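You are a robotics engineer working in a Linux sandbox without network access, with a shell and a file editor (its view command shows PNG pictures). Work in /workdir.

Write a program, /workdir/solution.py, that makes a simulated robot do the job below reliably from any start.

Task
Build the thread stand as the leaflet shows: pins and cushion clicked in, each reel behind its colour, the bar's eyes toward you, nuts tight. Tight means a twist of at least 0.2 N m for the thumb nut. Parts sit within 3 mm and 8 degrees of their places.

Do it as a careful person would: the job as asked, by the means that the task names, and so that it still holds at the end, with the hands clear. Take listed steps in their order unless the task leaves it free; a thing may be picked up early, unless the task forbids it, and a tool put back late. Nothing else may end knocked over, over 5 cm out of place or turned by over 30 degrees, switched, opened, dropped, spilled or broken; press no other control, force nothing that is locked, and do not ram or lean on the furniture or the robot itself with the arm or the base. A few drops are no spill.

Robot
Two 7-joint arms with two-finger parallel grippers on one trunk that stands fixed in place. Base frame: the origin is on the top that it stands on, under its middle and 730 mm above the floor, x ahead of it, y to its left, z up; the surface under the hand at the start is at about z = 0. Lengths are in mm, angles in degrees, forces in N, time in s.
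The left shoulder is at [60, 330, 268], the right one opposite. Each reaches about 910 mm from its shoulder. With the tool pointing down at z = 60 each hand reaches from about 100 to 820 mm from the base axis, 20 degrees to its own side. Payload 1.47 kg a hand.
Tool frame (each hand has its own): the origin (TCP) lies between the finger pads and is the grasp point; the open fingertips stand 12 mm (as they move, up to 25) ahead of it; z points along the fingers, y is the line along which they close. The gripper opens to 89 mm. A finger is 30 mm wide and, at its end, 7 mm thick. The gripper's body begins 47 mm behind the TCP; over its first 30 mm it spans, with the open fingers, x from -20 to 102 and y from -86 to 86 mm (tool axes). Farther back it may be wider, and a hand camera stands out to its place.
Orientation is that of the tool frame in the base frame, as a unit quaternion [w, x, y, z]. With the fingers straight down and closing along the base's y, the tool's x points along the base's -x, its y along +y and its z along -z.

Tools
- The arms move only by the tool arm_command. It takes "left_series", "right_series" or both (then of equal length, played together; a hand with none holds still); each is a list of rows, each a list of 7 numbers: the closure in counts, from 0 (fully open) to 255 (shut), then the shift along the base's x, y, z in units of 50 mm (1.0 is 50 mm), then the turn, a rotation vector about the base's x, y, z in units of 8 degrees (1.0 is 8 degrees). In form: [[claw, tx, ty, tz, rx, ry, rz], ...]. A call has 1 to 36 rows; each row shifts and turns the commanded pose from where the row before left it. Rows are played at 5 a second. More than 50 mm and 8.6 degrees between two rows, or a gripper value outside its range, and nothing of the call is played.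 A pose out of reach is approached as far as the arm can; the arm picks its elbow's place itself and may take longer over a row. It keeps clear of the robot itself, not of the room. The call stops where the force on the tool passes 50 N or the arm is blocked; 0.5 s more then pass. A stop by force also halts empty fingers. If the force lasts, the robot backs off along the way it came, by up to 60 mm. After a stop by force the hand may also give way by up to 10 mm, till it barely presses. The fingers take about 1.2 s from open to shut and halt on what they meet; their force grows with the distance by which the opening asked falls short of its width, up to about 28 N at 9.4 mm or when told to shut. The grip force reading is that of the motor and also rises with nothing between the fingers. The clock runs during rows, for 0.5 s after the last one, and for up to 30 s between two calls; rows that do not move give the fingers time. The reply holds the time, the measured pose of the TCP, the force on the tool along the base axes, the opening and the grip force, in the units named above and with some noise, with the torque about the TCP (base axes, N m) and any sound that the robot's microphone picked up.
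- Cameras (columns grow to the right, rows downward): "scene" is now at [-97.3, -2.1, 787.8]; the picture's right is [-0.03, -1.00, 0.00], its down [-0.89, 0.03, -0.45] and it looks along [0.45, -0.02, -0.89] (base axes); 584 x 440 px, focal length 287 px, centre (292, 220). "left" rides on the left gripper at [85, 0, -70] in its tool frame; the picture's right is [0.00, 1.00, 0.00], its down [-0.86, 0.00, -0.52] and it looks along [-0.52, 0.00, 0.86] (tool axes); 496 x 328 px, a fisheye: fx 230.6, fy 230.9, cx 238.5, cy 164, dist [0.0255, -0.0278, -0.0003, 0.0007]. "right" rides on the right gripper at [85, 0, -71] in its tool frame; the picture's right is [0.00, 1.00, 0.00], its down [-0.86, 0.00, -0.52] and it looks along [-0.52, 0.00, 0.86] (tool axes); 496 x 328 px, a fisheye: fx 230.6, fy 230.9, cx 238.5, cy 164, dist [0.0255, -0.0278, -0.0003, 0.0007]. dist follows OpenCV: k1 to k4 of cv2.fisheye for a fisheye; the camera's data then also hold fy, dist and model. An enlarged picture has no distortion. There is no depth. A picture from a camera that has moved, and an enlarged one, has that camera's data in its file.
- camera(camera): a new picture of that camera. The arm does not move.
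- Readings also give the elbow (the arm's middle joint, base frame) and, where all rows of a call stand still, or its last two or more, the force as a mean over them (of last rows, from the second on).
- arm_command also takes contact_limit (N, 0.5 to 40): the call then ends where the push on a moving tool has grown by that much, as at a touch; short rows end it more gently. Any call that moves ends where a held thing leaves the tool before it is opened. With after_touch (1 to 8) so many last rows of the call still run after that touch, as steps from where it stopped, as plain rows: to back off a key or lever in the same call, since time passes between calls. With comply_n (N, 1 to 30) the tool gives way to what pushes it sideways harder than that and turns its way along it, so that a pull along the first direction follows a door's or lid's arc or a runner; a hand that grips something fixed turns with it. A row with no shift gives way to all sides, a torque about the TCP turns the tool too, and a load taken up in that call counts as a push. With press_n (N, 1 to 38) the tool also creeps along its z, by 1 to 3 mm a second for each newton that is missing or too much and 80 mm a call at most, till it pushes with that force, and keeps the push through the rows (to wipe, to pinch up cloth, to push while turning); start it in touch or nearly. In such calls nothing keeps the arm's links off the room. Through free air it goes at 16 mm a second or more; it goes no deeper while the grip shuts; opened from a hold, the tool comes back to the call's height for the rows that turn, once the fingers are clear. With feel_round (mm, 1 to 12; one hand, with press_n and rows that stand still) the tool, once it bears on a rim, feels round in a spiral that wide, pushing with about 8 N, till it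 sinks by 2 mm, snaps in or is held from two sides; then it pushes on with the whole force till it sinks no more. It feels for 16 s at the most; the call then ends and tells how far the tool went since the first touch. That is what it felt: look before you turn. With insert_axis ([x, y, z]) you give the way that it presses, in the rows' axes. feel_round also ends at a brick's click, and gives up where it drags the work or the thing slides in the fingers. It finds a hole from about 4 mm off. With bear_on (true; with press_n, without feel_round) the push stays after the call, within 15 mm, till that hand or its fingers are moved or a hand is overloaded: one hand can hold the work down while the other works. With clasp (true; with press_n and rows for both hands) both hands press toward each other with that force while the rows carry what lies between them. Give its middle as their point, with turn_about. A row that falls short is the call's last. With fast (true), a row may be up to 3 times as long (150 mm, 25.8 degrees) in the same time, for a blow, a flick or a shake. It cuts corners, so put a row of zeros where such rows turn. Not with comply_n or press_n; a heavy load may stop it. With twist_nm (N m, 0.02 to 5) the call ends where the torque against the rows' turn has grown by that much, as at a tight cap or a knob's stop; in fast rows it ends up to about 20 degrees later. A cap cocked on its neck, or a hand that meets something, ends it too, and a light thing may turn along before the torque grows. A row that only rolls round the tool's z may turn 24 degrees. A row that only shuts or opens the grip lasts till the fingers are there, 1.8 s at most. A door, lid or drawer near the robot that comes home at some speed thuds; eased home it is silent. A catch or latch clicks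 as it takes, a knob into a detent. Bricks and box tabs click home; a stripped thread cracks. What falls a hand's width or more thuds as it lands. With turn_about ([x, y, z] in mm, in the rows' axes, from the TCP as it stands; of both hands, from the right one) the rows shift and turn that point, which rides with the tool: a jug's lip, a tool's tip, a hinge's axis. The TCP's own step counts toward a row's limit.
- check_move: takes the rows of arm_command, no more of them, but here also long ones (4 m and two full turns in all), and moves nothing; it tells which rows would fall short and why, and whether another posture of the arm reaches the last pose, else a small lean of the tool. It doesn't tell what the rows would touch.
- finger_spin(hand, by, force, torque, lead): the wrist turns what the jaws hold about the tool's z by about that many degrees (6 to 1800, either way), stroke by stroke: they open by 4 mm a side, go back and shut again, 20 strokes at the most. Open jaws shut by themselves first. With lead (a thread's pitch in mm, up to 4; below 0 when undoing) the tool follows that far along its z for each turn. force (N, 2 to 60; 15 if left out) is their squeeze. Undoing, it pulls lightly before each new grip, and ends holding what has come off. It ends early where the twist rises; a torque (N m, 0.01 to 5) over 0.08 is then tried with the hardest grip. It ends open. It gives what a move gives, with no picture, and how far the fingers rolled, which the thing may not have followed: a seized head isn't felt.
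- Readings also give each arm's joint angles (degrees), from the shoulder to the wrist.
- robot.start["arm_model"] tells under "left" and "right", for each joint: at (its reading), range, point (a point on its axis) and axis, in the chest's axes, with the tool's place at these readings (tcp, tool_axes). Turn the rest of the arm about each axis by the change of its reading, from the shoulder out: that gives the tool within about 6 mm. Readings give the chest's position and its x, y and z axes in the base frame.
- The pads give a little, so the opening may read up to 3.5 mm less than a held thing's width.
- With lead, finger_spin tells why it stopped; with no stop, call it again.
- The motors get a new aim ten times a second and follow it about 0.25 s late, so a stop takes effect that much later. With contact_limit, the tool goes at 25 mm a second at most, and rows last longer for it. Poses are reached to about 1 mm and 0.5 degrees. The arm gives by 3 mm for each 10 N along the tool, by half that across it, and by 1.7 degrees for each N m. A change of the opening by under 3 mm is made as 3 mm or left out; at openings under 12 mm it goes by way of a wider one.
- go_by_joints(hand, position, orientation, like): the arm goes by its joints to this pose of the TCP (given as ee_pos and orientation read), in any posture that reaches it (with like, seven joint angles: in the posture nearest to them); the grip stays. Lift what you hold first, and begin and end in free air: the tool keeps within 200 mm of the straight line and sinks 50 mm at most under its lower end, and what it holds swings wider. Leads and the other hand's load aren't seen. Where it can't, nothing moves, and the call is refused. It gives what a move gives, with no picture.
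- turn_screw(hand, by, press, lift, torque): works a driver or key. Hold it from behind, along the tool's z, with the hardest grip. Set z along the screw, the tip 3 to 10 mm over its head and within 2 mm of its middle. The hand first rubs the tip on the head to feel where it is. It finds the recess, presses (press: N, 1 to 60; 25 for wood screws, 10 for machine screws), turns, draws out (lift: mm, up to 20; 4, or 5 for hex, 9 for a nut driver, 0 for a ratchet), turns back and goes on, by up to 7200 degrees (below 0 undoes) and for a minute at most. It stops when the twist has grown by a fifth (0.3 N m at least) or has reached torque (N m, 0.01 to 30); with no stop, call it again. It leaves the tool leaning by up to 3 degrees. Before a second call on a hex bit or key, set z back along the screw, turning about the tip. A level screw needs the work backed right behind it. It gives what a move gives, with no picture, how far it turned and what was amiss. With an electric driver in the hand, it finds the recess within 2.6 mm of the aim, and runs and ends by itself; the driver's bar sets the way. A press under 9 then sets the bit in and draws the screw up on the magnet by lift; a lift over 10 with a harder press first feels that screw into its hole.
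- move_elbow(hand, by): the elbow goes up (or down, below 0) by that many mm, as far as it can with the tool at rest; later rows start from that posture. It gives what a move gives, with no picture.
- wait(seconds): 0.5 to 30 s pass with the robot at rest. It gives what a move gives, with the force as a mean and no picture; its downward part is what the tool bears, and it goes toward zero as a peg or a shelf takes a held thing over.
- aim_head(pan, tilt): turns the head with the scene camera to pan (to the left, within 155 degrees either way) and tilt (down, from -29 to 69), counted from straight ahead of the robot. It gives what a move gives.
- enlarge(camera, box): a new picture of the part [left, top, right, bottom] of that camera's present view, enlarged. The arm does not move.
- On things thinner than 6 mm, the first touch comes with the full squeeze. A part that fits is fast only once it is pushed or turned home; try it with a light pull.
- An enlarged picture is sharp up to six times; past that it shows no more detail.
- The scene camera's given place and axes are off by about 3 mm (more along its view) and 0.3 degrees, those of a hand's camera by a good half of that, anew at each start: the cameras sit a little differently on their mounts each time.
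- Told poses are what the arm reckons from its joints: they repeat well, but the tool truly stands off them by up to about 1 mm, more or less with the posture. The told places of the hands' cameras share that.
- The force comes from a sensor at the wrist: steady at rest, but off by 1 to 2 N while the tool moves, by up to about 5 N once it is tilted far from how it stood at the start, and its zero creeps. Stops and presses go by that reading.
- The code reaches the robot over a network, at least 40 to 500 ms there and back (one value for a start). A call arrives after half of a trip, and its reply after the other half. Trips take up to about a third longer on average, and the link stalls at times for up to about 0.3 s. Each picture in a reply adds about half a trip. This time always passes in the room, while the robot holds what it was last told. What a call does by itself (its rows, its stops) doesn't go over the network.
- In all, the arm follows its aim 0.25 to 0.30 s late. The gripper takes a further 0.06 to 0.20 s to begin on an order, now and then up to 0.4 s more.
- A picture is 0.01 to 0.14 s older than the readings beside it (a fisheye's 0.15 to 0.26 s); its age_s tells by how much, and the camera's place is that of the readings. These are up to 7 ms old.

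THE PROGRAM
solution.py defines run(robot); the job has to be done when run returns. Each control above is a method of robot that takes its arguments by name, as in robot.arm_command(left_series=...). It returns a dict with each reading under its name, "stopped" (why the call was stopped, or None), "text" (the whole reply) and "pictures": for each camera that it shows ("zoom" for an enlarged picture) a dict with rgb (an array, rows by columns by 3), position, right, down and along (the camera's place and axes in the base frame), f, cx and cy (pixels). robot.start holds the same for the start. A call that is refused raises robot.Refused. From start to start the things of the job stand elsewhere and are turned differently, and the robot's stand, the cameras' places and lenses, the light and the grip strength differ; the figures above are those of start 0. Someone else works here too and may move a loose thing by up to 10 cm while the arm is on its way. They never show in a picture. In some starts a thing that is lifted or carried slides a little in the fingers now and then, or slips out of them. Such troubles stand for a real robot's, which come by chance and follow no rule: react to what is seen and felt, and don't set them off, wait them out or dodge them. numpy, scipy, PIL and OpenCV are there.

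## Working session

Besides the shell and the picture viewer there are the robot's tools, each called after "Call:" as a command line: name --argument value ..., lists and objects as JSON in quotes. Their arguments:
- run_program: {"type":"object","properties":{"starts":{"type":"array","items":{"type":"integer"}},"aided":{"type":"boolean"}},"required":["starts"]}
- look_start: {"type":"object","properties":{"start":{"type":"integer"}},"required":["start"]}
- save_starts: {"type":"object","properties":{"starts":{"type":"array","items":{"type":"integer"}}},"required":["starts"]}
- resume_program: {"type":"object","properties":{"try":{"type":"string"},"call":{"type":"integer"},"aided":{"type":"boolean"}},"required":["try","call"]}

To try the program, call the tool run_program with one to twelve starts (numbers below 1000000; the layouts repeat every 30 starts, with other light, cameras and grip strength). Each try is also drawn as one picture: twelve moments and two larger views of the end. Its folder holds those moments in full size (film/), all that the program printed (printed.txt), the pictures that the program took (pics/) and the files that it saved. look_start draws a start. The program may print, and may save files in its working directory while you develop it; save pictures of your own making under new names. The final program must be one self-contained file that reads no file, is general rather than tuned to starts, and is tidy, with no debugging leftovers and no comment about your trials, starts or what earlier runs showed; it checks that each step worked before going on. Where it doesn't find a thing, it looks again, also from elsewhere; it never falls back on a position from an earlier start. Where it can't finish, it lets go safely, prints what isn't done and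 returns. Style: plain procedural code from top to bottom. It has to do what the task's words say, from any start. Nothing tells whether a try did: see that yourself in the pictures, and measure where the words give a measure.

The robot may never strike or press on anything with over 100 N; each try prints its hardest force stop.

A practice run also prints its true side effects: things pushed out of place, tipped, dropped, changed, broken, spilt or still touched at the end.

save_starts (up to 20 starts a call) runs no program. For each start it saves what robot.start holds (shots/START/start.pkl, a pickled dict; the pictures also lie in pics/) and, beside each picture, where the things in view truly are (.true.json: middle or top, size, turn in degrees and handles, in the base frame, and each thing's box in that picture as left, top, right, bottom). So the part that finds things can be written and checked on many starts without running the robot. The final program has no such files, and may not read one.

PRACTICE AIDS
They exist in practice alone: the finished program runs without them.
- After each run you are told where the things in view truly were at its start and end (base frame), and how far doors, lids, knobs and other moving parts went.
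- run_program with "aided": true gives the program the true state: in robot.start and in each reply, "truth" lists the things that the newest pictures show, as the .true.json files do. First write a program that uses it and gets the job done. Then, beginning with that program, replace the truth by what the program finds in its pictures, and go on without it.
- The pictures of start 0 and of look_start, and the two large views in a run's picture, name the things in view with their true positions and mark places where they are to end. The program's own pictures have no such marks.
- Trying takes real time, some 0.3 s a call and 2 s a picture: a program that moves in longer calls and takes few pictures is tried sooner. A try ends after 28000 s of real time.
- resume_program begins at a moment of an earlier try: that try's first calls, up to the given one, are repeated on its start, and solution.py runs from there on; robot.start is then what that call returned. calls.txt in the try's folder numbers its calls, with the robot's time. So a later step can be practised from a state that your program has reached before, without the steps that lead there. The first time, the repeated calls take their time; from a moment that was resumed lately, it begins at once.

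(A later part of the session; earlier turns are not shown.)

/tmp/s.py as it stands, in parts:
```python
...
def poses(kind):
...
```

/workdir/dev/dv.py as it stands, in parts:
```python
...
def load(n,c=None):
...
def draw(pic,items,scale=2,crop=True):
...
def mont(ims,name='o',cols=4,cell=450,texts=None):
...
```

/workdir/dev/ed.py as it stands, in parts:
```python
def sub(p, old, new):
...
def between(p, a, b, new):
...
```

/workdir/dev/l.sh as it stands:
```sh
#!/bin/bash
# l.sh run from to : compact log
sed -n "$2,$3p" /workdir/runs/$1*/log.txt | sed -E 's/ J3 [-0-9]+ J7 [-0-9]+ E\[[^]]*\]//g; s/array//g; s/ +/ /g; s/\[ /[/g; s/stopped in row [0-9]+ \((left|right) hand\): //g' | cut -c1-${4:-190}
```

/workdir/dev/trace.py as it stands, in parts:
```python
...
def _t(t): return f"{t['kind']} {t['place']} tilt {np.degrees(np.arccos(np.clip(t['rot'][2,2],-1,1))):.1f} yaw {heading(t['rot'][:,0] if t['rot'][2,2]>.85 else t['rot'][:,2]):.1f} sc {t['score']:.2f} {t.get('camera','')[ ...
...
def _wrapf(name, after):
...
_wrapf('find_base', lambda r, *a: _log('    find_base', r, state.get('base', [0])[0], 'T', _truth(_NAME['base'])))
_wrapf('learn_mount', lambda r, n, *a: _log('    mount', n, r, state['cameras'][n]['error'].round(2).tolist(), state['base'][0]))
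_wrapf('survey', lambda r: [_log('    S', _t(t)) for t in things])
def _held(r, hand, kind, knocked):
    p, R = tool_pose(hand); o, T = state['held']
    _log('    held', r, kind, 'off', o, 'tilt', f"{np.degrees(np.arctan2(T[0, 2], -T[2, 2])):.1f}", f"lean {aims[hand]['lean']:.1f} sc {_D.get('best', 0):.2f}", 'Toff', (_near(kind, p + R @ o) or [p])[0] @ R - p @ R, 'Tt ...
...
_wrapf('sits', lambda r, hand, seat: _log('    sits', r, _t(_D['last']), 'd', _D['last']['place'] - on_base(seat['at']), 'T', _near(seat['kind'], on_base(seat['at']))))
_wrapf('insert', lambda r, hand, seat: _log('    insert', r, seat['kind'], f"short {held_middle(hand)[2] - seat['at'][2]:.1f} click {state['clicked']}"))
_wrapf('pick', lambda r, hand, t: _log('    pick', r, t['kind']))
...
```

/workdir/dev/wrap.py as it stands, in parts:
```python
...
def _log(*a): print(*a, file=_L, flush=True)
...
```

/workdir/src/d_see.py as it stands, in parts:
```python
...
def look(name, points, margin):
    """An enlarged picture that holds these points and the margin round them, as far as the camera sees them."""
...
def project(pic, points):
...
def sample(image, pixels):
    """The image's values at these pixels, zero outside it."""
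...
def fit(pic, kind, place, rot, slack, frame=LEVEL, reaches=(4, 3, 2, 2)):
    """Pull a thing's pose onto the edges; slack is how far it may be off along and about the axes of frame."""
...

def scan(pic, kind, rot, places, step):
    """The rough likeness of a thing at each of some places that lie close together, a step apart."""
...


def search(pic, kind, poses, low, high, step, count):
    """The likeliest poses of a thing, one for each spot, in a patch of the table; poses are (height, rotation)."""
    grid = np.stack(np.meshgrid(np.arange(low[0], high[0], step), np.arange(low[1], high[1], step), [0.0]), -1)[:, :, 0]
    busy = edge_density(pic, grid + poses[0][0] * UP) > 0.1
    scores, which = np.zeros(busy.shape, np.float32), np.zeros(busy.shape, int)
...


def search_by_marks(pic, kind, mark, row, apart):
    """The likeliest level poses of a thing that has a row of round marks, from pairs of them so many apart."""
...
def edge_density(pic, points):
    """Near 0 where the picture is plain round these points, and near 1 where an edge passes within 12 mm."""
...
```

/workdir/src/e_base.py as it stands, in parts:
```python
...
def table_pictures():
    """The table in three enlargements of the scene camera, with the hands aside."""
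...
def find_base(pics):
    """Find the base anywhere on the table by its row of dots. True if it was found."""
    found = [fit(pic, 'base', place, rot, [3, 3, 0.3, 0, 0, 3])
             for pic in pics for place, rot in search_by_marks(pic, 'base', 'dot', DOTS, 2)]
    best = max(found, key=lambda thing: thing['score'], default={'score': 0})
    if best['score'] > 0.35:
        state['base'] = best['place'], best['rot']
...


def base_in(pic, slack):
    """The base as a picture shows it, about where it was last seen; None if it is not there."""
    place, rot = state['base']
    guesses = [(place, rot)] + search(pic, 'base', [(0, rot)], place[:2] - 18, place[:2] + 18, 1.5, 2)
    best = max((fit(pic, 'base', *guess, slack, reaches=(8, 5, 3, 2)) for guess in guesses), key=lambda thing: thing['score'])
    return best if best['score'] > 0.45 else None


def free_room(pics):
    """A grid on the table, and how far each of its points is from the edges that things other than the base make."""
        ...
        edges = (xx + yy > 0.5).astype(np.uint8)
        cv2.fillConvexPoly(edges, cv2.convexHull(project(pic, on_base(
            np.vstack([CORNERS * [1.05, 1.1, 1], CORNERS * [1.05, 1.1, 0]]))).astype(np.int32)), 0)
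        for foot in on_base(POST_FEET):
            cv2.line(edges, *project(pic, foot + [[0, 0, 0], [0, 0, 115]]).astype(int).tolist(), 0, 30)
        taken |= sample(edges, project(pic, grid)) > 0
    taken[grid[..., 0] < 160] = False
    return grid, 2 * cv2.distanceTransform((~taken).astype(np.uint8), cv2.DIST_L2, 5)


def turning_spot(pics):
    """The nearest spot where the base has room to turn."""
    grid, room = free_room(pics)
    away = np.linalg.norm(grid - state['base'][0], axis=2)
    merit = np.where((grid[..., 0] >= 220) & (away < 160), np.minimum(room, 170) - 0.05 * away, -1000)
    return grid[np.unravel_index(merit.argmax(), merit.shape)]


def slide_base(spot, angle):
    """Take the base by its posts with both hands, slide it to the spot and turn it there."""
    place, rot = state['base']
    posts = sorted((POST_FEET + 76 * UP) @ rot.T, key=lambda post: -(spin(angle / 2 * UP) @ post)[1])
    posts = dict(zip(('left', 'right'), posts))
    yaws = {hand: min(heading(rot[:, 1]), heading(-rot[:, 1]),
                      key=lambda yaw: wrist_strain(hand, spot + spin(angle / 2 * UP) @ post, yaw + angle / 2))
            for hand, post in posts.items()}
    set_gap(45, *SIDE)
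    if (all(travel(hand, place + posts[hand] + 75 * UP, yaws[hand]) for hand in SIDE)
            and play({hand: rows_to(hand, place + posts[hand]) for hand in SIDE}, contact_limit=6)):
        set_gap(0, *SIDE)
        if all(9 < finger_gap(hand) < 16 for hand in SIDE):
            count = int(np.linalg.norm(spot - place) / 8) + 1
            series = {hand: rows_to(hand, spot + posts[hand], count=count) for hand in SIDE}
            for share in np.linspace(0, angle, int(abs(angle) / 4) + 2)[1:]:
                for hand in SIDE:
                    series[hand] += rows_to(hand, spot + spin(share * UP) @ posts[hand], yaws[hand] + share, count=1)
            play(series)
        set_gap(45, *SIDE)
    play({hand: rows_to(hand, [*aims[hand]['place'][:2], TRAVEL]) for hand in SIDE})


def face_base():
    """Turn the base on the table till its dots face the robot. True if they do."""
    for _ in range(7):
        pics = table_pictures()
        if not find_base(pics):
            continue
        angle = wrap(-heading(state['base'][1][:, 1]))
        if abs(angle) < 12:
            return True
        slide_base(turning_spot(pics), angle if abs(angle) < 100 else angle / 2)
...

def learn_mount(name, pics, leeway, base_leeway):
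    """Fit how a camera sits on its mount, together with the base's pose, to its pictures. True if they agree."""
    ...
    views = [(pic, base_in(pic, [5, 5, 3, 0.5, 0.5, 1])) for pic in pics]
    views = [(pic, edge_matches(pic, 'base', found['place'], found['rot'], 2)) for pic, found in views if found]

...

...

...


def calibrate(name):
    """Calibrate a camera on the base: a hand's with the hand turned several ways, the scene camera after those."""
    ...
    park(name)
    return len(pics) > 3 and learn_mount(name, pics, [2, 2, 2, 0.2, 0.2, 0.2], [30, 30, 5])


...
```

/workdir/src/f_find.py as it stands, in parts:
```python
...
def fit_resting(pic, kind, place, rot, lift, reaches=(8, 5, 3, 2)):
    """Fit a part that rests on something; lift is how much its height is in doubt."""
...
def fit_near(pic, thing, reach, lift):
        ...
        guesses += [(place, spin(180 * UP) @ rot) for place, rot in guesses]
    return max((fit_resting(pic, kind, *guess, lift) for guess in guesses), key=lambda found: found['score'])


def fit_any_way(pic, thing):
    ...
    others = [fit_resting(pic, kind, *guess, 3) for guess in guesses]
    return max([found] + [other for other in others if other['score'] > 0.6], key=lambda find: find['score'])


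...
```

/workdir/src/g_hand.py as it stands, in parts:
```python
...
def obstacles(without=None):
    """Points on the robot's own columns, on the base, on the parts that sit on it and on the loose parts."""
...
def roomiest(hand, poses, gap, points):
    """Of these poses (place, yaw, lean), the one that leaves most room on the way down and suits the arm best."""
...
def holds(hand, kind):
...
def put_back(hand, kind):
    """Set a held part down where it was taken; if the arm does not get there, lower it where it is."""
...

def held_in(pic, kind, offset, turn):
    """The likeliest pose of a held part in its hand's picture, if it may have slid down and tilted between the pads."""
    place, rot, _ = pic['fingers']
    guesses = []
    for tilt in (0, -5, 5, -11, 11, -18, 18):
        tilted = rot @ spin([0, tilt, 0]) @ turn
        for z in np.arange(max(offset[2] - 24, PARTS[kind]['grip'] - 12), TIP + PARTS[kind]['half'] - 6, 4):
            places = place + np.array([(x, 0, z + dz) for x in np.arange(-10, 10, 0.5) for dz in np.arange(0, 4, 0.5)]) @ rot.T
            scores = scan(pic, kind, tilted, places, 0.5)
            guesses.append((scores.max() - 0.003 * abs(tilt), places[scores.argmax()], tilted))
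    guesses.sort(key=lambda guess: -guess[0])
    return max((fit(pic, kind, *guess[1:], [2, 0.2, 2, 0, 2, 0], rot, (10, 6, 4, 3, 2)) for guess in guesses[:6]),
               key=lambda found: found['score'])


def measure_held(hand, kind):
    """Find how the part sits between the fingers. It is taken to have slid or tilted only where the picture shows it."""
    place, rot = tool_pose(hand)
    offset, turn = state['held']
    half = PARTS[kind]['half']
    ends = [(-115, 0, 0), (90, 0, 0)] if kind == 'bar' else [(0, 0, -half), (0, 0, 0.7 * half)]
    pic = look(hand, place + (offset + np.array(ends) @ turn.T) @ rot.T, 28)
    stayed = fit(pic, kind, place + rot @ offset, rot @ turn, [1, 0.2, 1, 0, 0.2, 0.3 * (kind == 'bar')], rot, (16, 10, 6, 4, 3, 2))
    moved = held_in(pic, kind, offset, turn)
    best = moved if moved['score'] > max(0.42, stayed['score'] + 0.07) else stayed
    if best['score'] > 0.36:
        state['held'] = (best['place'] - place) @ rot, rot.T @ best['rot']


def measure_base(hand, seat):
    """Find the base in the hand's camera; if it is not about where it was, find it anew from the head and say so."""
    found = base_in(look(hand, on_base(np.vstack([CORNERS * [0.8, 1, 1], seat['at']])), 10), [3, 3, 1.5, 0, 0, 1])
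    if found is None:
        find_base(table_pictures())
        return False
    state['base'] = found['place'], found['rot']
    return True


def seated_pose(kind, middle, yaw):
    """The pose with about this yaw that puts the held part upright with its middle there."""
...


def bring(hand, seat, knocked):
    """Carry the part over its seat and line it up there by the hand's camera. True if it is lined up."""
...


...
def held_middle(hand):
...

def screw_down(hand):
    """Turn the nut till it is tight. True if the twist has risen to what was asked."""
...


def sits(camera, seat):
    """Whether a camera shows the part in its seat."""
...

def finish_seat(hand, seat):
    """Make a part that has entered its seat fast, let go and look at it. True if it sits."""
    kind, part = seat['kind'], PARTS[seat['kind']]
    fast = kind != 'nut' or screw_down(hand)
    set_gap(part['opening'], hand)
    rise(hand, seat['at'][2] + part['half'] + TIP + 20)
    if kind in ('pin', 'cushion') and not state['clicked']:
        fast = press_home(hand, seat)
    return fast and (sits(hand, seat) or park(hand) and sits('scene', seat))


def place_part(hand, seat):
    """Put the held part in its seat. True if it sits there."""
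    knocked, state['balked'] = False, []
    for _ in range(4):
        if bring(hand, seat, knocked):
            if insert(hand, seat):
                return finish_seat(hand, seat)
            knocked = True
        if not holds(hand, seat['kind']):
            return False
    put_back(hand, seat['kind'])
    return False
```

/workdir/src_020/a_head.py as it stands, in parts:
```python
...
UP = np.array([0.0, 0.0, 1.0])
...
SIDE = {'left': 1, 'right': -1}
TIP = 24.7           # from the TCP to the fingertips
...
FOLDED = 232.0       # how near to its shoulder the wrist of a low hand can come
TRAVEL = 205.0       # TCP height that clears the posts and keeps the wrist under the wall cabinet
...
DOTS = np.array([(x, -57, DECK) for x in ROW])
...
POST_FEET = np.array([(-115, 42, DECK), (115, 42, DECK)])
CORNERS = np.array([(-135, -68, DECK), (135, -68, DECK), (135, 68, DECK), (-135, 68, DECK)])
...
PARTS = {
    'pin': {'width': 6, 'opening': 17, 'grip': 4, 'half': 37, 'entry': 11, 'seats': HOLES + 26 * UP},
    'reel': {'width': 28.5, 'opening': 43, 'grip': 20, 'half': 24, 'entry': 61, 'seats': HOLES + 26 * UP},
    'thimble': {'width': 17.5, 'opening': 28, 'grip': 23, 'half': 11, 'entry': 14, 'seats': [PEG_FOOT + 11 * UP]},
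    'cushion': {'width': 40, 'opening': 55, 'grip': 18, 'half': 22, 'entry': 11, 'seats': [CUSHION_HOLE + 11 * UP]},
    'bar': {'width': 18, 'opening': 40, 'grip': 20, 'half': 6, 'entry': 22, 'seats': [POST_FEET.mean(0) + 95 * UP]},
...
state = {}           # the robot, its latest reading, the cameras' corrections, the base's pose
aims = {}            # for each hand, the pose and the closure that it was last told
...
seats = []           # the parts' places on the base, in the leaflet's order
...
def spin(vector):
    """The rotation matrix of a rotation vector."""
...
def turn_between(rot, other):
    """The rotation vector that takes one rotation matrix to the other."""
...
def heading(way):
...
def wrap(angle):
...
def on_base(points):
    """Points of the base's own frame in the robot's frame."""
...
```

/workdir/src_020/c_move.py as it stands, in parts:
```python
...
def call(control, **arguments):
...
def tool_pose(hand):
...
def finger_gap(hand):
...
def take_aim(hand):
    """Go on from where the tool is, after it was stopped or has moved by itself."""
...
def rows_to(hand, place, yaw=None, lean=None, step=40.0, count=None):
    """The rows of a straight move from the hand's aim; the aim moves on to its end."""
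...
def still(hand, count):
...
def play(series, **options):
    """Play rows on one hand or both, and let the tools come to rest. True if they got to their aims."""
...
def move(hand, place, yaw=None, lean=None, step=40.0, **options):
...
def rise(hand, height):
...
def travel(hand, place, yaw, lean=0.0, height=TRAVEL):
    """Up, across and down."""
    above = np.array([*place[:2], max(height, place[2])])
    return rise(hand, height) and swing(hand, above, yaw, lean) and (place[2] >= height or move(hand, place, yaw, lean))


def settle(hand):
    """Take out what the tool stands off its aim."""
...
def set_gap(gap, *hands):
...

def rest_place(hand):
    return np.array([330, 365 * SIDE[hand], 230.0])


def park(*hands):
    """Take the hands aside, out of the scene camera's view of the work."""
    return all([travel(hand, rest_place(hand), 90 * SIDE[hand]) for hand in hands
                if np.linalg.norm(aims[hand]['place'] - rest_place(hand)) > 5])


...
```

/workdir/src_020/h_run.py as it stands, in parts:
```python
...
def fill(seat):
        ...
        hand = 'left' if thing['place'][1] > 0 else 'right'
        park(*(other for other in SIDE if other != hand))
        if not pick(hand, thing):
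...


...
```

```bash
cd /workdir; cat dev/ed.py; cat > /tmp/e.py <<'P'
exec(open('/workdir/dev/ed.py').read())
E='/workdir/src/e_base.py'; G='/workdir/src/g_hand.py'; C='/workdir/src/c_move.py'; H='/workdir/src/h_run.py'
between(E,'def turning_spot','def learn_mount','''def turning_spot(pics):
    """A spot near the robot where the base has room to turn, and far enough from both shoulders for the arms."""
    grid, room = free_room(pics)
    cramped = np.maximum(FOLDED + 125 - np.hypot(grid[..., 0] - 60, 330 - np.abs(grid[..., 1])), 0)
    merit = np.minimum(room, 170) - 0.1 * np.linalg.norm(grid - [240, 0, 0], axis=2) - 0.7 * cramped
    merit[(grid[..., 0] < 240) | (np.linalg.norm(grid - state['base'][0], axis=2) > 160)] = -1000
    return grid[np.unravel_index(merit.argmax(), merit.shape)]


def slide_base(spot, angle):
    """Take the base by its posts with both hands, slide it to the spot and turn it there.

    The fingers close across the base, and the farther hand leans back to keep its forearm off the wall cabinet.
    """
    place, rot = state['base']
    posts = dict(zip(SIDE, sorted((POST_FEET + 76 * UP) @ rot.T, key=lambda post: -(spin(angle / 2 * UP) @ post)[1])))
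    near, far = sorted(SIDE, key=lambda hand: (spin(angle / 2 * UP) @ posts[hand])[0])
    yaw = heading(posts[near] - posts[far])
    set_gap(45, *SIDE)
    if (all(travel(hand, place + posts[hand] + 75 * UP, yaw, 15.0 * (hand == far)) for hand in (near, far))
            and play({hand: rows_to(hand, place + posts[hand]) for hand in SIDE}, contact_limit=6)):
        set_gap(0, *SIDE)
        if all(9 < finger_gap(hand) < 16 for hand in SIDE):
            count = int(np.linalg.norm(spot - place) / 8) + 1
            series = {hand: rows_to(hand, spot + posts[hand], count=count) for hand in SIDE}
            for share in np.linspace(0, angle, int(abs(angle) / 4) + 2)[1:]:
                for hand in SIDE:
                    series[hand] += rows_to(hand, spot + spin(share * UP) @ posts[hand], yaw + share, count=1)
            play(series)
        set_gap(45, *SIDE)
    play({hand: rows_to(hand, [*aims[hand]['place'][:2], TRAVEL]) for hand in SIDE})
    park(far, near)


def face_base():
    """Turn the base on the table till its dots face the robot, a quarter turn at a time. True if they do."""
    for _ in range(7):
        pics = table_pictures()
        if not find_base(pics):
            continue
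        angle = wrap(-heading(state['base'][1][:, 1]))
        if abs(angle) < 10:
            return True
        slide_base(turning_spot(pics), angle if abs(angle) < 100 else angle - np.sign(angle) * 90)
    return False


''')
sub(E,'''        taken |= sample(edges, project(pic, grid)) > 0
''','''        taken |= sample(edges, project(pic, grid)) > 0
''')
sub(E,'''        cv2.fillConvexPoly(edges, cv2.convexHull(project(pic, on_base(
            np.vstack([CORNERS * [1.05, 1.1, 1], CORNERS * [1.05, 1.1, 0]]))).astype(np.int32)), 0)
''','''        hull = cv2.convexHull(project(pic, on_base(np.vstack([CORNERS, CORNERS * [1, 1, 0]]))).astype(np.int32))
        cv2.fillConvexPoly(edges, hull, 0)
        cv2.polylines(edges, [hull], True, 0, 30)
''')
sub(E,'''def calibrate(name):''','''def centre_on_fingers(hand):
    """Shift a hand's camera sideways so that the shut fingers show where they are. True if they were seen."""
    set_gap(0, hand)
    place, rot = tool_pose(hand)
    pic = dict(look(hand, place + 5 * rot[:, 2], 35), fingers=None)
    found = max((fit(pic, 'fingers', place + y * rot[:, 1], rot, [0, 2, 0, 0, 0, 0], rot, (6, 3, 2)) for y in range(-2, 3)),
                key=lambda thing: thing['score'])
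    if found['score'] > 0.4:
        state['cameras'][hand]['error'][0] -= (found['place'] - place) @ rot[:, 1]


def calibrate(name):''')
sub(E,'''    return len(pics) > 3 and learn_mount(name, pics, [2, 2, 2, 0.2, 0.2, 0.2], [30, 30, 5])
''','''    if len(pics) < 4 or not learn_mount(name, pics, [2, 2, 2, 0.2, 0.2, 0.2], [30, 30, 5]):
        return False
    centre_on_fingers(name)
    return True
''')
sub(E," so that the shut fingers show where they are. True if they were seen.", " so that the shut fingers show where they are.")
sub(C,'''def rest_place(hand):
    return np.array([330, 365 * SIDE[hand], 230.0])


def park(*hands):
    """Take the hands aside, out of the scene camera's view of the work."""
    return all([travel(hand, rest_place(hand), 90 * SIDE[hand]) for hand in hands
                if np.linalg.norm(aims[hand]['place'] - rest_place(hand)) > 5])
''','''def rest_place(hand, out=0):
    return np.array([330, (365 + out) * SIDE[hand], 230.0])


def park(*hands, out=0):
    """Take the hands aside, out of the scene camera's view of the work; farther out, they leave all room to the other."""
    return all([travel(hand, rest_place(hand, out), 90 * SIDE[hand]) for hand in hands
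                if np.linalg.norm(aims[hand]['place'] - rest_place(hand, out)) > 5])
''')
sub(C,'''    """Up, across and down."""
    above =''','''    """Up, across and down; a short way is gone at the height of its end."""
    if np.linalg.norm((place - aims[hand]['place'])[:2]) < 20 and abs(wrap(yaw - aims[hand]['yaw'])) < 15:
        return rise(hand, place[2]) and move(hand, place, yaw, lean)
    above =''')
sub(H,"park(*(other for other in SIDE if other != hand))","park(*(other for other in SIDE if other != hand), out=90)")
P
python /tmp/e.py; grep -n "bbM\|base_in\|mount" runs/020_start16/log.txt | head -24 | cut -c1-150
```

```text
def sub(p, old, new):
    p='/workdir/'+p; s=open(p).read(); assert s.count(old)==1, (p, old, s.count(old)); open(p,'w').write(s.replace(old,new))
def between(p, a, b, new):
    p='/workdir/'+p; s=open(p).read(); i=s.index(a); j=s.index(b,i) if b else len(s); open(p,'w').write(s[:i]+new+s[j:])
26:    base_in base [353.8  10.   -3.6] tilt 0.1 yaw -97.7 sc 0.96   T [(array([352.,   6.,  64.]), -98.0, 0)]
27:    base_in base [354.6   9.3  -4.2] tilt 0.1 yaw -97.7 sc 0.94   T [(array([352.,   6.,  64.]), -98.0, 0)]
28:    base_in base [350.    8.   -4.4] tilt 0.2 yaw -97.7 sc 0.98   T [(array([352.,   6.,  64.]), -98.0, 0)]
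29:    base_in None T [(array([352.,   6.,  64.]), -98.0, 0)]
30:    base_in None T [(array([352.,   6.,  64.]), -98.0, 0)]
31:    mount left False [0.0, 0.0, 0.0, 0.0, 0.0, 0.0] [348.3   4.1  -0.8]
53:    base_in base [354.1   9.9  -4. ] tilt 0.1 yaw -97.6 sc 0.96   T [(array([352.,   6.,  64.]), -98.0, 0)]
54:    base_in base [354.6   9.2  -4.2] tilt 0.1 yaw -97.7 sc 0.94   T [(array([352.,   6.,  64.]), -98.0, 0)]
55:    base_in base [350.1   7.7  -4.2] tilt 0.1 yaw -97.7 sc 0.99   T [(array([352.,   6.,  64.]), -98.0, 0)]
56:    base_in base [352.    3.5  -4.5] tilt 0.2 yaw -97.6 sc 1.00   T [(array([352.,   6.,  64.]), -98.0, 0)]
57:    base_in None T [(array([352.,   6.,  64.]), -98.0, 0)]
58:    mount left True [-2.01, 1.3, -4.15, -0.01, -0.29, -0.01] [353.3   6.4   0. ]
73:    base_in base [354.5   6.5   4.9] tilt 0.3 yaw -97.7 sc 0.97   T [(array([352.,   6.,  64.]), -98.0, 0)]
74:    base_in base [353.8   5.7   5.1] tilt 0.2 yaw -97.8 sc 0.94   T [(array([352.,   6.,  64.]), -98.0, 0)]
75:    base_in base [352.8   4.3   4.6] tilt 0.4 yaw -97.7 sc 0.99   T [(array([352.,   6.,  64.]), -98.0, 0)]
76:    base_in base [351.7   6.3   4.1] tilt 0.0 yaw -97.7 sc 1.00   T [(array([352.,   6.,  64.]), -98.0, 0)]
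77:    base_in base [352.4   7.5   4.8] tilt 0.3 yaw -97.6 sc 0.98   T [(array([352.,   6.,  64.]), -98.0, 0)]
78:    mount right True [1.22, -2.49, 3.81, 0.28, -0.26, -0.35] [353.    6.4   0. ]
80:    base_in base [350.3   3.9  -5.2] tilt 0.5 yaw -97.6 sc 0.90   T [(array([352.,   6.,  64.]), -98.0, 0)]
81:    mount scene True [0.44, 1.53, -3.37, 0.4, -0.2, -0.02] [353.    6.4   0. ]
126:    base_in base [353.8   5.5  -0.9] tilt 0.0 yaw -97.7 sc 0.78   T [(array([352.,   6.,  64.]), -98.0, 0)]
133:    base_in base [354.5   6.6   0.6] tilt 0.0 yaw -97.5 sc 0.78   T [(array([352.,   6.,  64.]), -98.0, 0)]
140:    base_in base [353.2   7.1   1.4] tilt 0.0 yaw -97.5 sc 0.86   T [(array([352.,   6.,  64.]), -98.0, 0)]
147:    base_in base [352.7   6.4  -0.7] tilt 0.0 yaw -97.6 sc 0.92   T [(array([352.,   6.,  64.]), -98.0, 0)]Traceback (most recent call last):
  File "/tmp/e.py", line 3, in <module>
    between(E,'def turning_spot','def learn_mount','''def turning_spot(pics):
    ~~~~~~~^^^^^^^^^^^^^^^^^^^^^^^^^^^^^^^^^^^^^^^^^^^^^^^^^^^^^^^^^^^^^^^^^^
        """A spot near the robot where the base has room to turn, and far enough from both shoulders for the arms."""
        ^^^^^^^^^^^^^^^^^^^^^^^^^^^^^^^^^^^^^^^^^^^^^^^^^^^^^^^^^^^^^^^^^^^^^^^^^^^^^^^^^^^^^^^^^^^^^^^^^^^^^^^^^^^^^
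    ...<44 lines>...
    
    
    ''')
    ^^^^
  File "<string>", line 4, in between
FileNotFoundError: [Errno 2] No such file or directory: '/workdir//workdir/src/e_base.py'
```

```bash
cd /workdir; sed -i "s#'/workdir/src/#'src/#g" /tmp/e.py; python /tmp/e.py; grep "enl calibrate" runs/020_start16/log.txt | head -10 | awk '{print $NF}' | tr '\n' ' '; cat > dev/t45.py <<'P'
exec(open('/workdir/dev/dv.py').read())
ims=[]
for n in sys.argv[1:]:
    p=load(n); state['base']=p['base']; place,rot=p['base']
    t0=time.time()
    G=[(place,rot)]+search(p,'base',[(0,rot)],place[:2]-18,place[:2]+18,1.5,4)
    F=[fit(p,'base',*g,[5,5,3,.5,.5,1],reaches=(8,5,3,2)) for g in G]
    print(n,[(g[0][:2].round().tolist(),round(f['score'],2)) for g,f in zip(G,F)],round(time.time()-t0,1))
    G=search(p,'base',[(z,rot) for z in (-4,0,4)],place[:2]-18,place[:2]+18,2.5,2)
    F=[fit(p,'base',*g,[5,5,3,.5,.5,1],reaches=(14,8,5,3,2)) for g in G]
    print('   ',[(g[0].round().tolist(),round(f['score'],2)) for g,f in zip(G,F)],round(time.time()-t0,1))
    ims.append(draw(p,[max(F,key=lambda f:f['score'])],1,False))
mont(ims,cols=2,cell=600)
P
python dev/t45.py 020_start16/p006 020_start16/p007 020_start16/p014 020_start16/p015
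```

```text
p003 p004 p005 p006 p007 p011 p012 p013 p014 p015 020_start16/p006 [([348.0, 4.0], 0.07)] 0.1
    [] 0.2Traceback (most recent call last):
  File "/workdir/dev/t45.py", line 12, in <module>
    ims.append(draw(p,[max(F,key=lambda f:f['score'])],1,False))
                       ~~~^^^^^^^^^^^^^^^^^^^^^^^^^^^
ValueError: max() iterable argument is empty
```

```bash
cd /workdir; python - <<'P'
exec(open('/workdir/dev/ed.py').read())
sub('src/d_see.py',"busy = edge_density(pic, grid + poses[0][0] * UP) > 0.1","busy = (edge_density(pic, grid + poses[0][0] * UP) > 0.1) | (kind == 'base')")
P
python dev/t45.py 020_start16/p006 020_start16/p007 020_start16/p014 020_start16/p015; n=$(grep -n "=== fill True cushion" runs/020_start0/log.txt | cut -d: -f1); dev/l.sh 020_start0 $n $((n+45)) 200 | grep -v "^ S " | tail -32
```

```text
020_start16/p006 [([348.0, 4.0], 0.07), ([353.0, 4.0], 1.0)] 0.2
    [([353.0, 4.0, 0.0], 1.0)] 0.4
020_start16/p007 [([348.0, 4.0], 0.01), ([357.0, 6.0], 1.0)] 0.2
    [([355.0, 4.0, -4.0], 1.0)] 0.3
020_start16/p014 [([348.0, 4.0], 0.07), ([353.0, 4.0], 1.0)] 0.2
    [([353.0, 4.0, -4.0], 1.0)] 0.3
020_start16/p015 [([348.0, 4.0], 0.0), ([357.0, 6.0], 1.0)] 0.2
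    [([355.0, 4.0, -4.0], 1.0)] 0.3
 pick True bar
429 884.8 arm rise<travel | r [303.7 -216.8 204.8] d[-0.5 -0. -0.2] y-180 g18.0 F[0.6 -0.4 -0.6] 
430 888.6 go_ travel<bring<place_part | r [283.2 -7.8 205.1] d[-21. 209. 0.1] y93 g18.0 F[0.6 -0.5 -0.2] 
431 890.2 arm travel<bring | r [283.2 -8.8 181.3] d[-0. -0.3 0.1] y93 g18.0 F[0.8 -0.3 -0.3] 
432 890.2 enl measure_base<bring right p102 
 base_in base [240.4 -9.8 -3.3] tilt 0.0 yaw -87.0 sc 0.48 T [(([242., -11., 64.]), -87.0, 0)]
433 890.2 enl measure_held right p103 
 held True bar off [1.1 0.1 19.9] tilt -0.3 lean 0.0 sc 0.64 Toff [1. 4.3 19.3] Ttilt 0
434 894.4 arm bring<place_part | r [282.4 -7.1 153.1] d[0. -0.5 -0.5] y93 g18.0 F[0.8 -0.2 -0.1] 
435 895.8 arm insert | r [283.2 -7.1 152. ] d[0.8 -0.5 27.4] y93 g18.0 F[1.2 -0.8 0. ] touch 
436 903.2 arm feel_in<insert<place_part | r [284.2 -8.2 130.6] d[1. -1.1 -21.4] y93 g18.0 F[1. -0.4 0.4] it sank and bears again, or is held from two sides ['the right tool went since the first touch:
 insert True bar short -0.3 click False
437 905.4 arm set_gap<finish_seat<place_part | r [284.4 -8.1 130.5] d[0.2 0.1 -0.1] y93 g40.0 F[0.9 -0.4 0. ] 
438 907.0 arm rise<finish_seat | r [283.9 -7.6 162. ] d[-0.3 0.6 0.3] y93 g40.0 F[0.3 -0.3 0.3] 
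439 907.0 enl sits right p104 
 sits False bar [284.3 -9.4 110.6] tilt 0.0 yaw -86.9 sc 0.67 d [2. -1.8 3. ] T (([281., -10., 111.]), -87.0, 0)
440 909.4 arm rise<travel | r [284.6 -8.3 204.9] d[0.4 -0.1 -0.1] y93 g40.0 F[0.6 -0.3 -0.2] 
441 915.1 go_ travel<park<finish_seat | r [330.2 -364.6 229.9] d[46. -356.4 24.9] y-90 g40.0 F[0.9 -0.3 0. ] 
442 915.1 enl sits scene p105 
 sits False bar [284.4 -9.2 110.9] tilt 0.0 yaw -87.0 sc 0.52 d [2.1 -1.6 3.3] T (([281., -10., 111.]), -87.0, 0)
443 915.1 enl table_pictures<survey scene p106 
444 915.1 enl table_pictures<survey scene p107 
445 915.1 enl table_pictures<survey scene p108 
 find_base True [242.4 -11.4 -0. ] T [(([242., -11., 64.]), -87.0, 0)]
446 915.1 enl survey left p109 
447 915.1 enl survey right p110 
448 915.1 enl table_pictures<survey scene p111 
449 915.1 enl table_pictures<survey scene p112 
450 915.1 enl table_pictures<survey scene p113 
 find_base True [242.4 -11.4 -0. ] T [(([242., -11., 64.]), -87.0, 0)]
451 915.1 enl survey left p114 
452 915.1 enl survey right p115 
```

```bash
cd /workdir; n=$(grep -n "=== fill True bar" runs/020_start22/log.txt | cut -d: -f1); dev/l.sh 020_start22 $((n+12)) $((n+90)) 330 | grep -E "insert|feel|fin |sits|held|base_in" | sed -E 's/ d\[[^]]*\]//; s/<finish_seat<place_part//' | cut -c1-300; python - <<'P'
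import re,glob,numpy as np
R={}
for f in glob.glob('/workdir/runs/020*/log.txt'):
    L=open(f).read().split('\n')
    for i,l in enumerate(L):
        if 'measure_base' in l and ' enl ' in l and 'base_in base' in L[i+1]:
            m=re.search(r'\[ *([-\d.]+) +([-\d.]+) +([-\d.]+) *\].*sc ([\d.]+)',L[i+1]); k=next((x.split()[2] for x in L[i+2:i+6] if x.startswith('    held')),'?')
            R.setdefault(k,[]).append((float(m[3]),float(m[4])))
for k,v in R.items():
    v=np.array(v); print(k,len(v),'z',np.percentile(v[:,0],[0,10,50,90,100]).round(1),'sc',np.percentile(v[:,1],[0,10,50,100]).round(2))
P
```

```text
 base_in None T [(([343., -6., 64.]), -93.0, 0)]
 base_in base [342.7 -5.7 0.4] tilt 0.0 yaw -92.8 sc 0.68 T [(([343., -6., 64.]), -93.0, 0)]
415 816.2 enl measure_held right p096 
 held True nut off [-0.2 -0. 19.3] tilt 0.1 lean 0.1 sc 0.85 Toff [0. 0. 0.] Ttilt None
419 825.0 arm insert | r [390.4 107.2 149.9] y-180 g24.8 F[-0.2 0.3 0.6] touch 
 insert True nut short 5.6 click False
420 887.9 fin screw_down | r [391.8 107.6 146.5] y69 g38.0 F[0.1 -0.4 0.3] ['fingers rolled: 1010.0', 'strokes: 7']
421 949.2 fin screw_down | r [391.3 107.5 143.3] y79 g38.0 F[0.4 -0.1 0.5] ['fingers rolled: 890.0', 'strokes: 6']
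422 985.4 fin screw_down | r [391.1 107.4 142.8] y-166 g38.0 F[0.4 -0.2 0.4] the twist at the wrist rose to the torque asked for ['fingers rolled: 280.0', 'strokes: 4']
425 988.4 enl sits right p097 
 sits True nut [390.6 107.3 124.4] tilt 0.0 yaw -92.8 sc 0.80 d [0.2 0.2 -1. ] T None
 base_in base [342.4 -6. -0.3] tilt 0.0 yaw -93.1 sc 0.61 T [(([343., -6., 64.]), -93.0, 0)]
442 1017.6 enl measure_held right p100 
 held True nut off [0.2 -0.4 24.4] tilt -0.5 lean -0.1 sc 0.62 Toff [0. 0. 0.] Ttilt None
445 1024.7 arm insert | r [378.1 -123.4 157.8] y-156 g26.8 F[0. -0.4 -0.3] touch 
446 1030.2 arm feel_in<insert<place_part | r [379.5 -122.2 152.6] y-155 g24.8 F[0.6 0.1 0.4] it sank and bears again, or is held from two sides ['the right tool went since the first touch: [1.4, 0.8, -0.9]']
 insert True nut short 3.2 click False
447 1093.8 fin screw_down | r [379.5 -122.2 149.2] y54 g38.4 F[0.2 -0.4 0.3] ['fingers rolled: 1050.0', 'strokes: 7']
448 1155.5 fin screw_down | r [379.2 -122.4 146.5] y54 g38.4 F[-0.1 -0.6 0.6] ['fingers rolled: 900.0', 'strokes: 6']
449 1190.8 fin screw_down | r [378.7 -123.4 146.4] y-126 g38.4 F[-0.3 -0.5 0.6] the twist at the wrist rose to the torque asked for ['fingers rolled: 221.0', 'strokes: 4']
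452 1193.8 enl sits right p101 
 sits True nut [377.8 -122.9 124.3] tilt 0.0 yaw -93.1 sc 0.78 d [-0.4 0.1 -0.4] T None
pin 72 z [-1.3 -0.9 -0.   0.8  1.5] sc [0.61 0.73 0.84 0.94]
reel 31 z [-1.3 -0.3  0.1  0.6  1. ] sc [0.63 0.67 0.78 0.91]
thimble 4 z [-0.4 -0.3 -0.1  0.1  0.1] sc [0.73 0.74 0.76 0.84]
cushion 5 z [0.  0.  0.4 1.2 1.3] sc [0.7  0.7  0.77 0.83]
bar 3 z [-3.3 -3.  -1.7  0.5  1. ] sc [0.47 0.47 0.48 0.52]
nut 2 z [-0.3 -0.2  0.1  0.3  0.4] sc [0.61 0.62 0.64 0.68]
```

```bash
cd /workdir; cat > dev/t45.py <<'P'
exec(open('/workdir/dev/dv.py').read())
ims=[]
seats[:]=[{'kind':k,'at':at,'done':k not in('bar','nut')} for k,part in PARTS.items() for at in part['seats']]
for run in sys.argv[1:]:
    L=open(f'/workdir/runs/{run}/log.txt').read().split('\n')
    n=[L[i-3].split()[-1] for i,l in enumerate(L) if l.startswith('    held True bar')][0]
    p=load(run+'/'+n); state['base']=p['base']; place,rot=p['base']
    o=f'{run} {n} was {place} {heading(rot[:,1]):.1f}'
    for sl in ([3,3,1,0,0,1],[3,3,0,0,0,1],[1,1,0,0,0,.3]):
        f=base_in(p,sl); o+=f" | {f and (f['place'].round(1),round(heading(f['rot'][:,1]),1),round(f['score'],2))}"
    print(o)
    ims.append(draw(p,[dict(kind='base',place=place,rot=rot)],1,False))
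mont(ims,cols=3,cell=560)
P
python dev/t45.py 020_start0 020_start22 020_start28
```

```text
020_start0 p102 was [241.33 -11.3    0.44] 3.0 | (array([240.5, -10. ,  -2.9]), 3.0, 0.48) | None | None
020_start22 p087 was [342.05  -5.35   0.14] -2.9 | (array([341.9,  -4.7,  -1.6]), -2.8, 0.52) | (array([342.4,  -5.6,   0. ]), -3.1, 0.51) | (array([342.4,  -5.6,   0. ]), -3.1, 0.51)
020_start28 p138 was [374.7  108.14   0.  ] 3.4 | (array([375.5, 108.2,   0.9]), 3.5, 0.47) | None | None
```

View /workdir/pics/o.png

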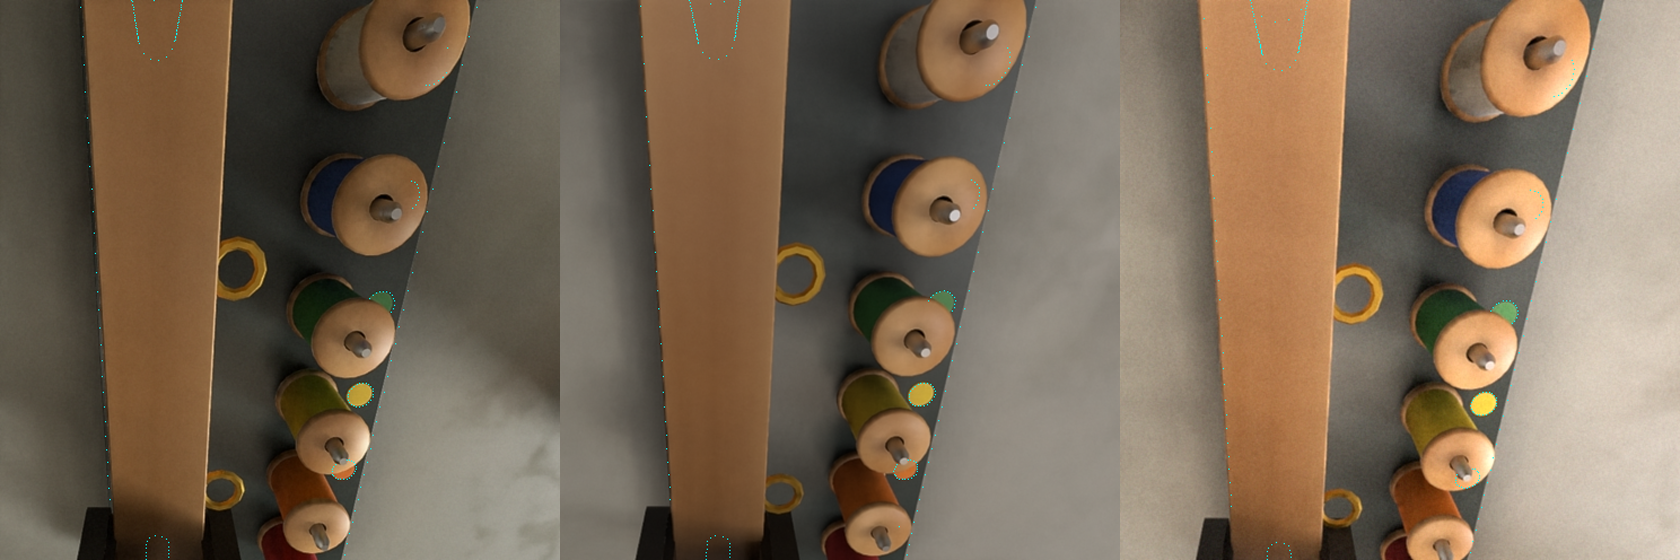

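```bash
cd /workdir; cat > /tmp/e.py <<'P'
exec(open('/workdir/dev/ed.py').read())
E='src/e_base.py'; G='src/g_hand.py'; C='src/c_move.py'; H='src/h_run.py'
sub(E,'''    """The base as a picture shows it, about where it was last seen; None if it is not there."""''','''    """The best fit of the base in a picture, about where it was last seen."""''')
sub(E,'''    best = max((fit(pic, 'base', *guess, slack, reaches=(8, 5, 3, 2)) for guess in guesses), key=lambda thing: thing['score'])
    return best if best['score'] > 0.45 else None
''','''    return best_of(fit(pic, 'base', *guess, slack, reaches=(8, 5, 3, 2)) for guess in guesses)
''')
sub(E,"for pic, found in views if found]","for pic, found in views if found['score'] > 0.45]")
sub(E,'''    found = [fit(pic, 'base', place, rot, [3, 3, 0.3, 0, 0, 3])
             for pic in pics for place, rot in search_by_marks(pic, 'base', 'dot', DOTS, 2)]
    best = max(found, key=lambda thing: thing['score'], default={'score': 0})
''','''    best = best_of(fit(pic, 'base', place, rot, [3, 3, 0.3, 0, 0, 3])
                   for pic in pics for place, rot in search_by_marks(pic, 'base', 'dot', DOTS, 2))
''')
sub(E,'''    found = max((fit(pic, 'fingers', place + y * rot[:, 1], rot, [0, 2, 0, 0, 0, 0], rot, (6, 3, 2)) for y in range(-2, 3)),
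                key=lambda thing: thing['score'])
''','''    found = best_of(fit(pic, 'fingers', place + y * rot[:, 1], rot, [0, 2, 0, 0, 0, 0], rot, (6, 3, 2)) for y in range(-2, 3))
''')
sub('src/d_see.py','''def scan(pic,''','''def best_of(fits):
    return max(fits, key=lambda thing: thing['score'], default={'score': 0})


def scan(pic,''')
sub('src/f_find.py',"return max((fit_resting(pic, kind, *guess, lift) for guess in guesses), key=lambda found: found['score'])","return best_of(fit_resting(pic, kind, *guess, lift) for guess in guesses)")
sub('src/f_find.py',"return max([found] + [other for other in others if other['score'] > 0.6], key=lambda find: find['score'])","return best_of([found] + [other for other in others if other['score'] > 0.6])")
between(G,'def held_in','def seated_pose','''def held_in(pic, kind, offset, turn):
    """The likeliest pose of a held part in its hand's picture, if it may have slid down and tilted between the pads."""
    place, rot, _ = pic['fingers']
    guesses = []
    for tilt in (0, -5, 5, -11, 11, -18, 18):
        tilted = rot @ spin([0, tilt, 0]) @ turn
        for z in np.arange(max(offset[2] - 24, PARTS[kind]['grip'] - 12), TIP + PARTS[kind]['half'] - 6, 4):
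            places = place + np.array([(x, 0, z + dz) for x in np.arange(-10, 10, 0.5) for dz in np.arange(0, 4, 0.5)]) @ rot.T
            scores = scan(pic, kind, tilted, places, 0.5)
            guesses.append((scores.max() - 0.003 * abs(tilt), places[scores.argmax()], tilted))
    fits = [fit(pic, kind, *guess[1:], [2, 0.2, 2, 0, 2, 0], rot, (10, 6, 4, 3, 2))
            for guess in sorted(guesses, key=lambda guess: -guess[0])[:6]]
    return max(fits, key=lambda found: found['score'] - 0.012 * abs((found['place'] - place) @ rot[:, 0] - offset[0])
               - 0.003 * np.linalg.norm(turn_between(rot @ turn, found['rot'])))


def measure_held(hand, kind):
    """Find how the part sits between the fingers. It is taken to have slid or tilted only where the picture shows it."""
    place, rot = tool_pose(hand)
    offset, turn = state['held']
    half = PARTS[kind]['half']
    ends = [(-115, 0, 0), (90, 0, 0)] if kind == 'bar' else [(0, 0, -half), (0, 0, 0.7 * half)]
    pic = dict(look(hand, place + (offset + np.array(ends) @ turn.T) @ rot.T, 28), holding=True)
    stayed = fit(pic, kind, place + rot @ offset, rot @ turn, [1, 0.2, 1, 0, 0.2, 0.3 * (kind == 'bar')], rot, (16, 10, 6, 4, 3, 2))
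    moved = held_in(pic, kind, offset, turn)
    best = moved if moved['score'] > max(0.42, stayed['score'] + 0.07) else stayed
    if best['score'] > 0.36:
        state['held'] = (best['place'] - place) @ rot, rot.T @ best['rot']
    return best['score'] > 0.36


def measure_base(hand, seat):
    """Find the base in the hand's camera, about where it was; the bar hides much of it. True if it shows there."""
    hidden = seat['kind'] == 'bar'
    found = base_in(look(hand, on_base(np.vstack([CORNERS * [0.8, 1, 1], seat['at']])), 10), [3, 3, 0 if hidden else 1, 0, 0, 1])
    if found['score'] < (0.35 if hidden else 0.5) or abs(found['place'][2]) > 2.5:
        return False
    state['base'] = found['place'], found['rot']
    return True


''')
between(G,'def bring','def screw_down','''def bring(hand, seat):
    """Carry the held part over its seat. True if it is there."""
    kind, part = seat['kind'], PARTS[seat['kind']]
    poses = [seated_pose(kind, on_base(seat['at']), yaw) for yaw in range(0, 360, 6)]
    place, yaw, lean = roomiest(hand, poses, part['opening'], obstacles())
    if not travel(hand, place + (part['entry'] + 28) * UP, yaw, lean):
        state['balked'].append(yaw)
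        return False
    return holds(hand, kind)


def feel_in(hand, force):
    """Feel round for the hole and press."""
    call('arm_command', **{hand + '_series': still(hand, 3)}, press_n=force, feel_round=4, insert_axis=[0, 0, -1])
    take_aim(hand)


def off_seat(hand, seat):
    """The way from the seat to the held part's middle."""
    place, rot = tool_pose(hand)
    return place + rot @ state['held'][0] - on_base(seat['at'])


def insert(hand, seat):
    """Line the part up, lower it into its seat, slowly where it enters, and press it. True if it went in."""
    kind, entry = seat['kind'], PARTS[seat['kind']]['entry']
    measure_held(hand, kind)
    place, yaw, lean = seated_pose(kind, on_base(seat['at']), aims[hand]['yaw'])
    state['clicked'] = False
    if move(hand, place + (entry + 4) * UP, yaw, lean, contact_limit=4):
        settle(hand)
        play({hand: rows_to(hand, place + (entry - 5) * UP, step=1.2) + rows_to(hand, place - 3 * UP)}, contact_limit=3)
    short = off_seat(hand, seat)[2]
    if short > entry + 3.5:
        offset, turn = state['held']
        state['held'] = offset + [0, 0, min(short - entry, TIP + PARTS[kind]['half'] - 3 - offset[2])], turn
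        return False
    if kind in ('pin', 'cushion'):
        feel_in(hand, 28)
        if state['clicked'] or not measure_held(hand, kind):
            return state['clicked']
        off, tilt = off_seat(hand, seat), tool_pose(hand)[1] @ state['held'][1]
        return off[2] < 6 and np.linalg.norm(off[:2]) < 3 and tilt[2, 2] > np.cos(np.radians(6))
    if short > (entry - 2.2 if kind == 'nut' else 2.5):
        feel_in(hand, 10)
    return off_seat(hand, seat)[2] < entry - 2.2


def press_home(hand, seat):
    """Press a part that stands in its seat home with the shut fingers. True if it clicked or is as low as it belongs."""
    part = PARTS[seat['kind']]
    top = on_base(seat['at']) + (part['half'] + TIP) * UP
    move(hand, top + (part['entry'] + 6) * UP, lean=0.0)
    set_gap(0, hand)
    move(hand, top - 9 * UP, step=1.3, contact_limit=26)
    home = state['clicked'] or tool_pose(hand)[0][2] < top[2] + 1
    move(hand, top + (part['entry'] + 9) * UP)
    set_gap(part['opening'], hand)
    return home


''')
between(G,'def finish_seat','','''def finish_seat(hand, seat):
    """Make a part that has entered its seat fast, let go and look at it. True if it sits."""
    kind, part = seat['kind'], PARTS[seat['kind']]
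    fast = kind != 'nut' or screw_down(hand)
    set_gap(part['opening'], hand)
    rise(hand, seat['at'][2] + part['half'] + TIP + 20)
    if kind in ('pin', 'cushion') and not state['clicked'] or kind == 'bar' and not sits(hand, seat):
        fast = press_home(hand, seat)
    return fast and (sits(hand, seat) or find_base(table_pictures()) and sits('scene', seat))


def place_part(hand, seat):
    """Put the held part in its seat; where the hand does not see the base, the head looks for it. True if it sits."""
    state['balked'], base_known = [], False
    for _ in range(8):
        if bring(hand, seat):
            if not (measure_base(hand, seat) or base_known):
                base_known = find_base(table_pictures())
            elif insert(hand, seat):
                return finish_seat(hand, seat)
        if not holds(hand, seat['kind']):
            return False
    put_back(hand, seat['kind'])
    return False
''')
T='dev/trace.py'
sub(T,"def _held(r, hand, kind, knocked):","def _held(r, hand, kind):")
sub(T,'''f"short {held_middle(hand)[2] - seat['at'][2]:.1f} click''','''f"short {off_seat(hand, seat)[2]:.1f} click''')
sub(T,"_wrapf('learn_mount'","_wrapf('centre_on_fingers', lambda r, h: _log('    fingers', h, _t(_D['last']), state['cameras'][h]['error'][0].round(2)))\n_wrapf('turning_spot', lambda r, *a: _log('    spot', r))\n_wrapf('measure_base', lambda r, *a: r or _log('    base_in None'))\n_wrapf('learn_mount'")
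P
python /tmp/e.py; python dev/t45.py 020_start0 020_start22 020_start28; dev/mk.sh; cat > dev/t46.py <<'P'
exec(open('/workdir/dev/dv.py').read())
ims=[];tx=[]
for run in sys.argv[1:]:
    pics=[load(f'{run}/p{i:03d}') for i in range(3)]
    find_base(pics); grid,room=free_room(pics); s=turning_spot(pics)
    im=cv2.applyColorMap(np.clip(room,0,255).astype(np.uint8),cv2.COLORMAP_JET); im[room==0]=255
    c=((s-grid[0,0])[:2]/2).astype(int); cv2.circle(im,tuple(c.tolist()),75,(0,0,0),1)
    cv2.polylines(im,[((on_base(CORNERS)-grid[0,0])[:,:2]/2).astype(np.int32)],True,(255,0,255),1)
    ims.append(np.ascontiguousarray(im.transpose(1,0,2)[::-1,::-1])); tx.append(f'{run[4:]} {s[:2]} room {room[c[1],c[0]]:.0f}')
mont(ims,cols=4,cell=420,texts=tx)
P
python dev/t46.py 020_start{0,7,12,16,19,22,24,28}
```

```text
020_start0 p102 was [241.33 -11.3    0.44] 3.0 | (array([240.5, -10. ,  -2.9]), 3.0, 0.48) | (array([241.8, -11.5,   0. ]), 2.5, 0.44) | (array([241.9, -11.4,   0. ]), 2.7, 0.44)
020_start22 p087 was [342.05  -5.35   0.14] -2.9 | (array([341.9,  -4.7,  -1.6]), -2.8, 0.52) | (array([342.4,  -5.6,   0. ]), -3.1, 0.51) | (array([342.4,  -5.6,   0. ]), -3.1, 0.51)
020_start28 p138 was [374.7  108.14   0.  ] 3.4 | (array([375.5, 108.2,   0.9]), 3.5, 0.47) | (array([375.2, 108.6,   0. ]), 3.6, 0.44) | (array([375.2, 108.6,   0. ]), 3.5, 0.44)
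1142 solution.py
```

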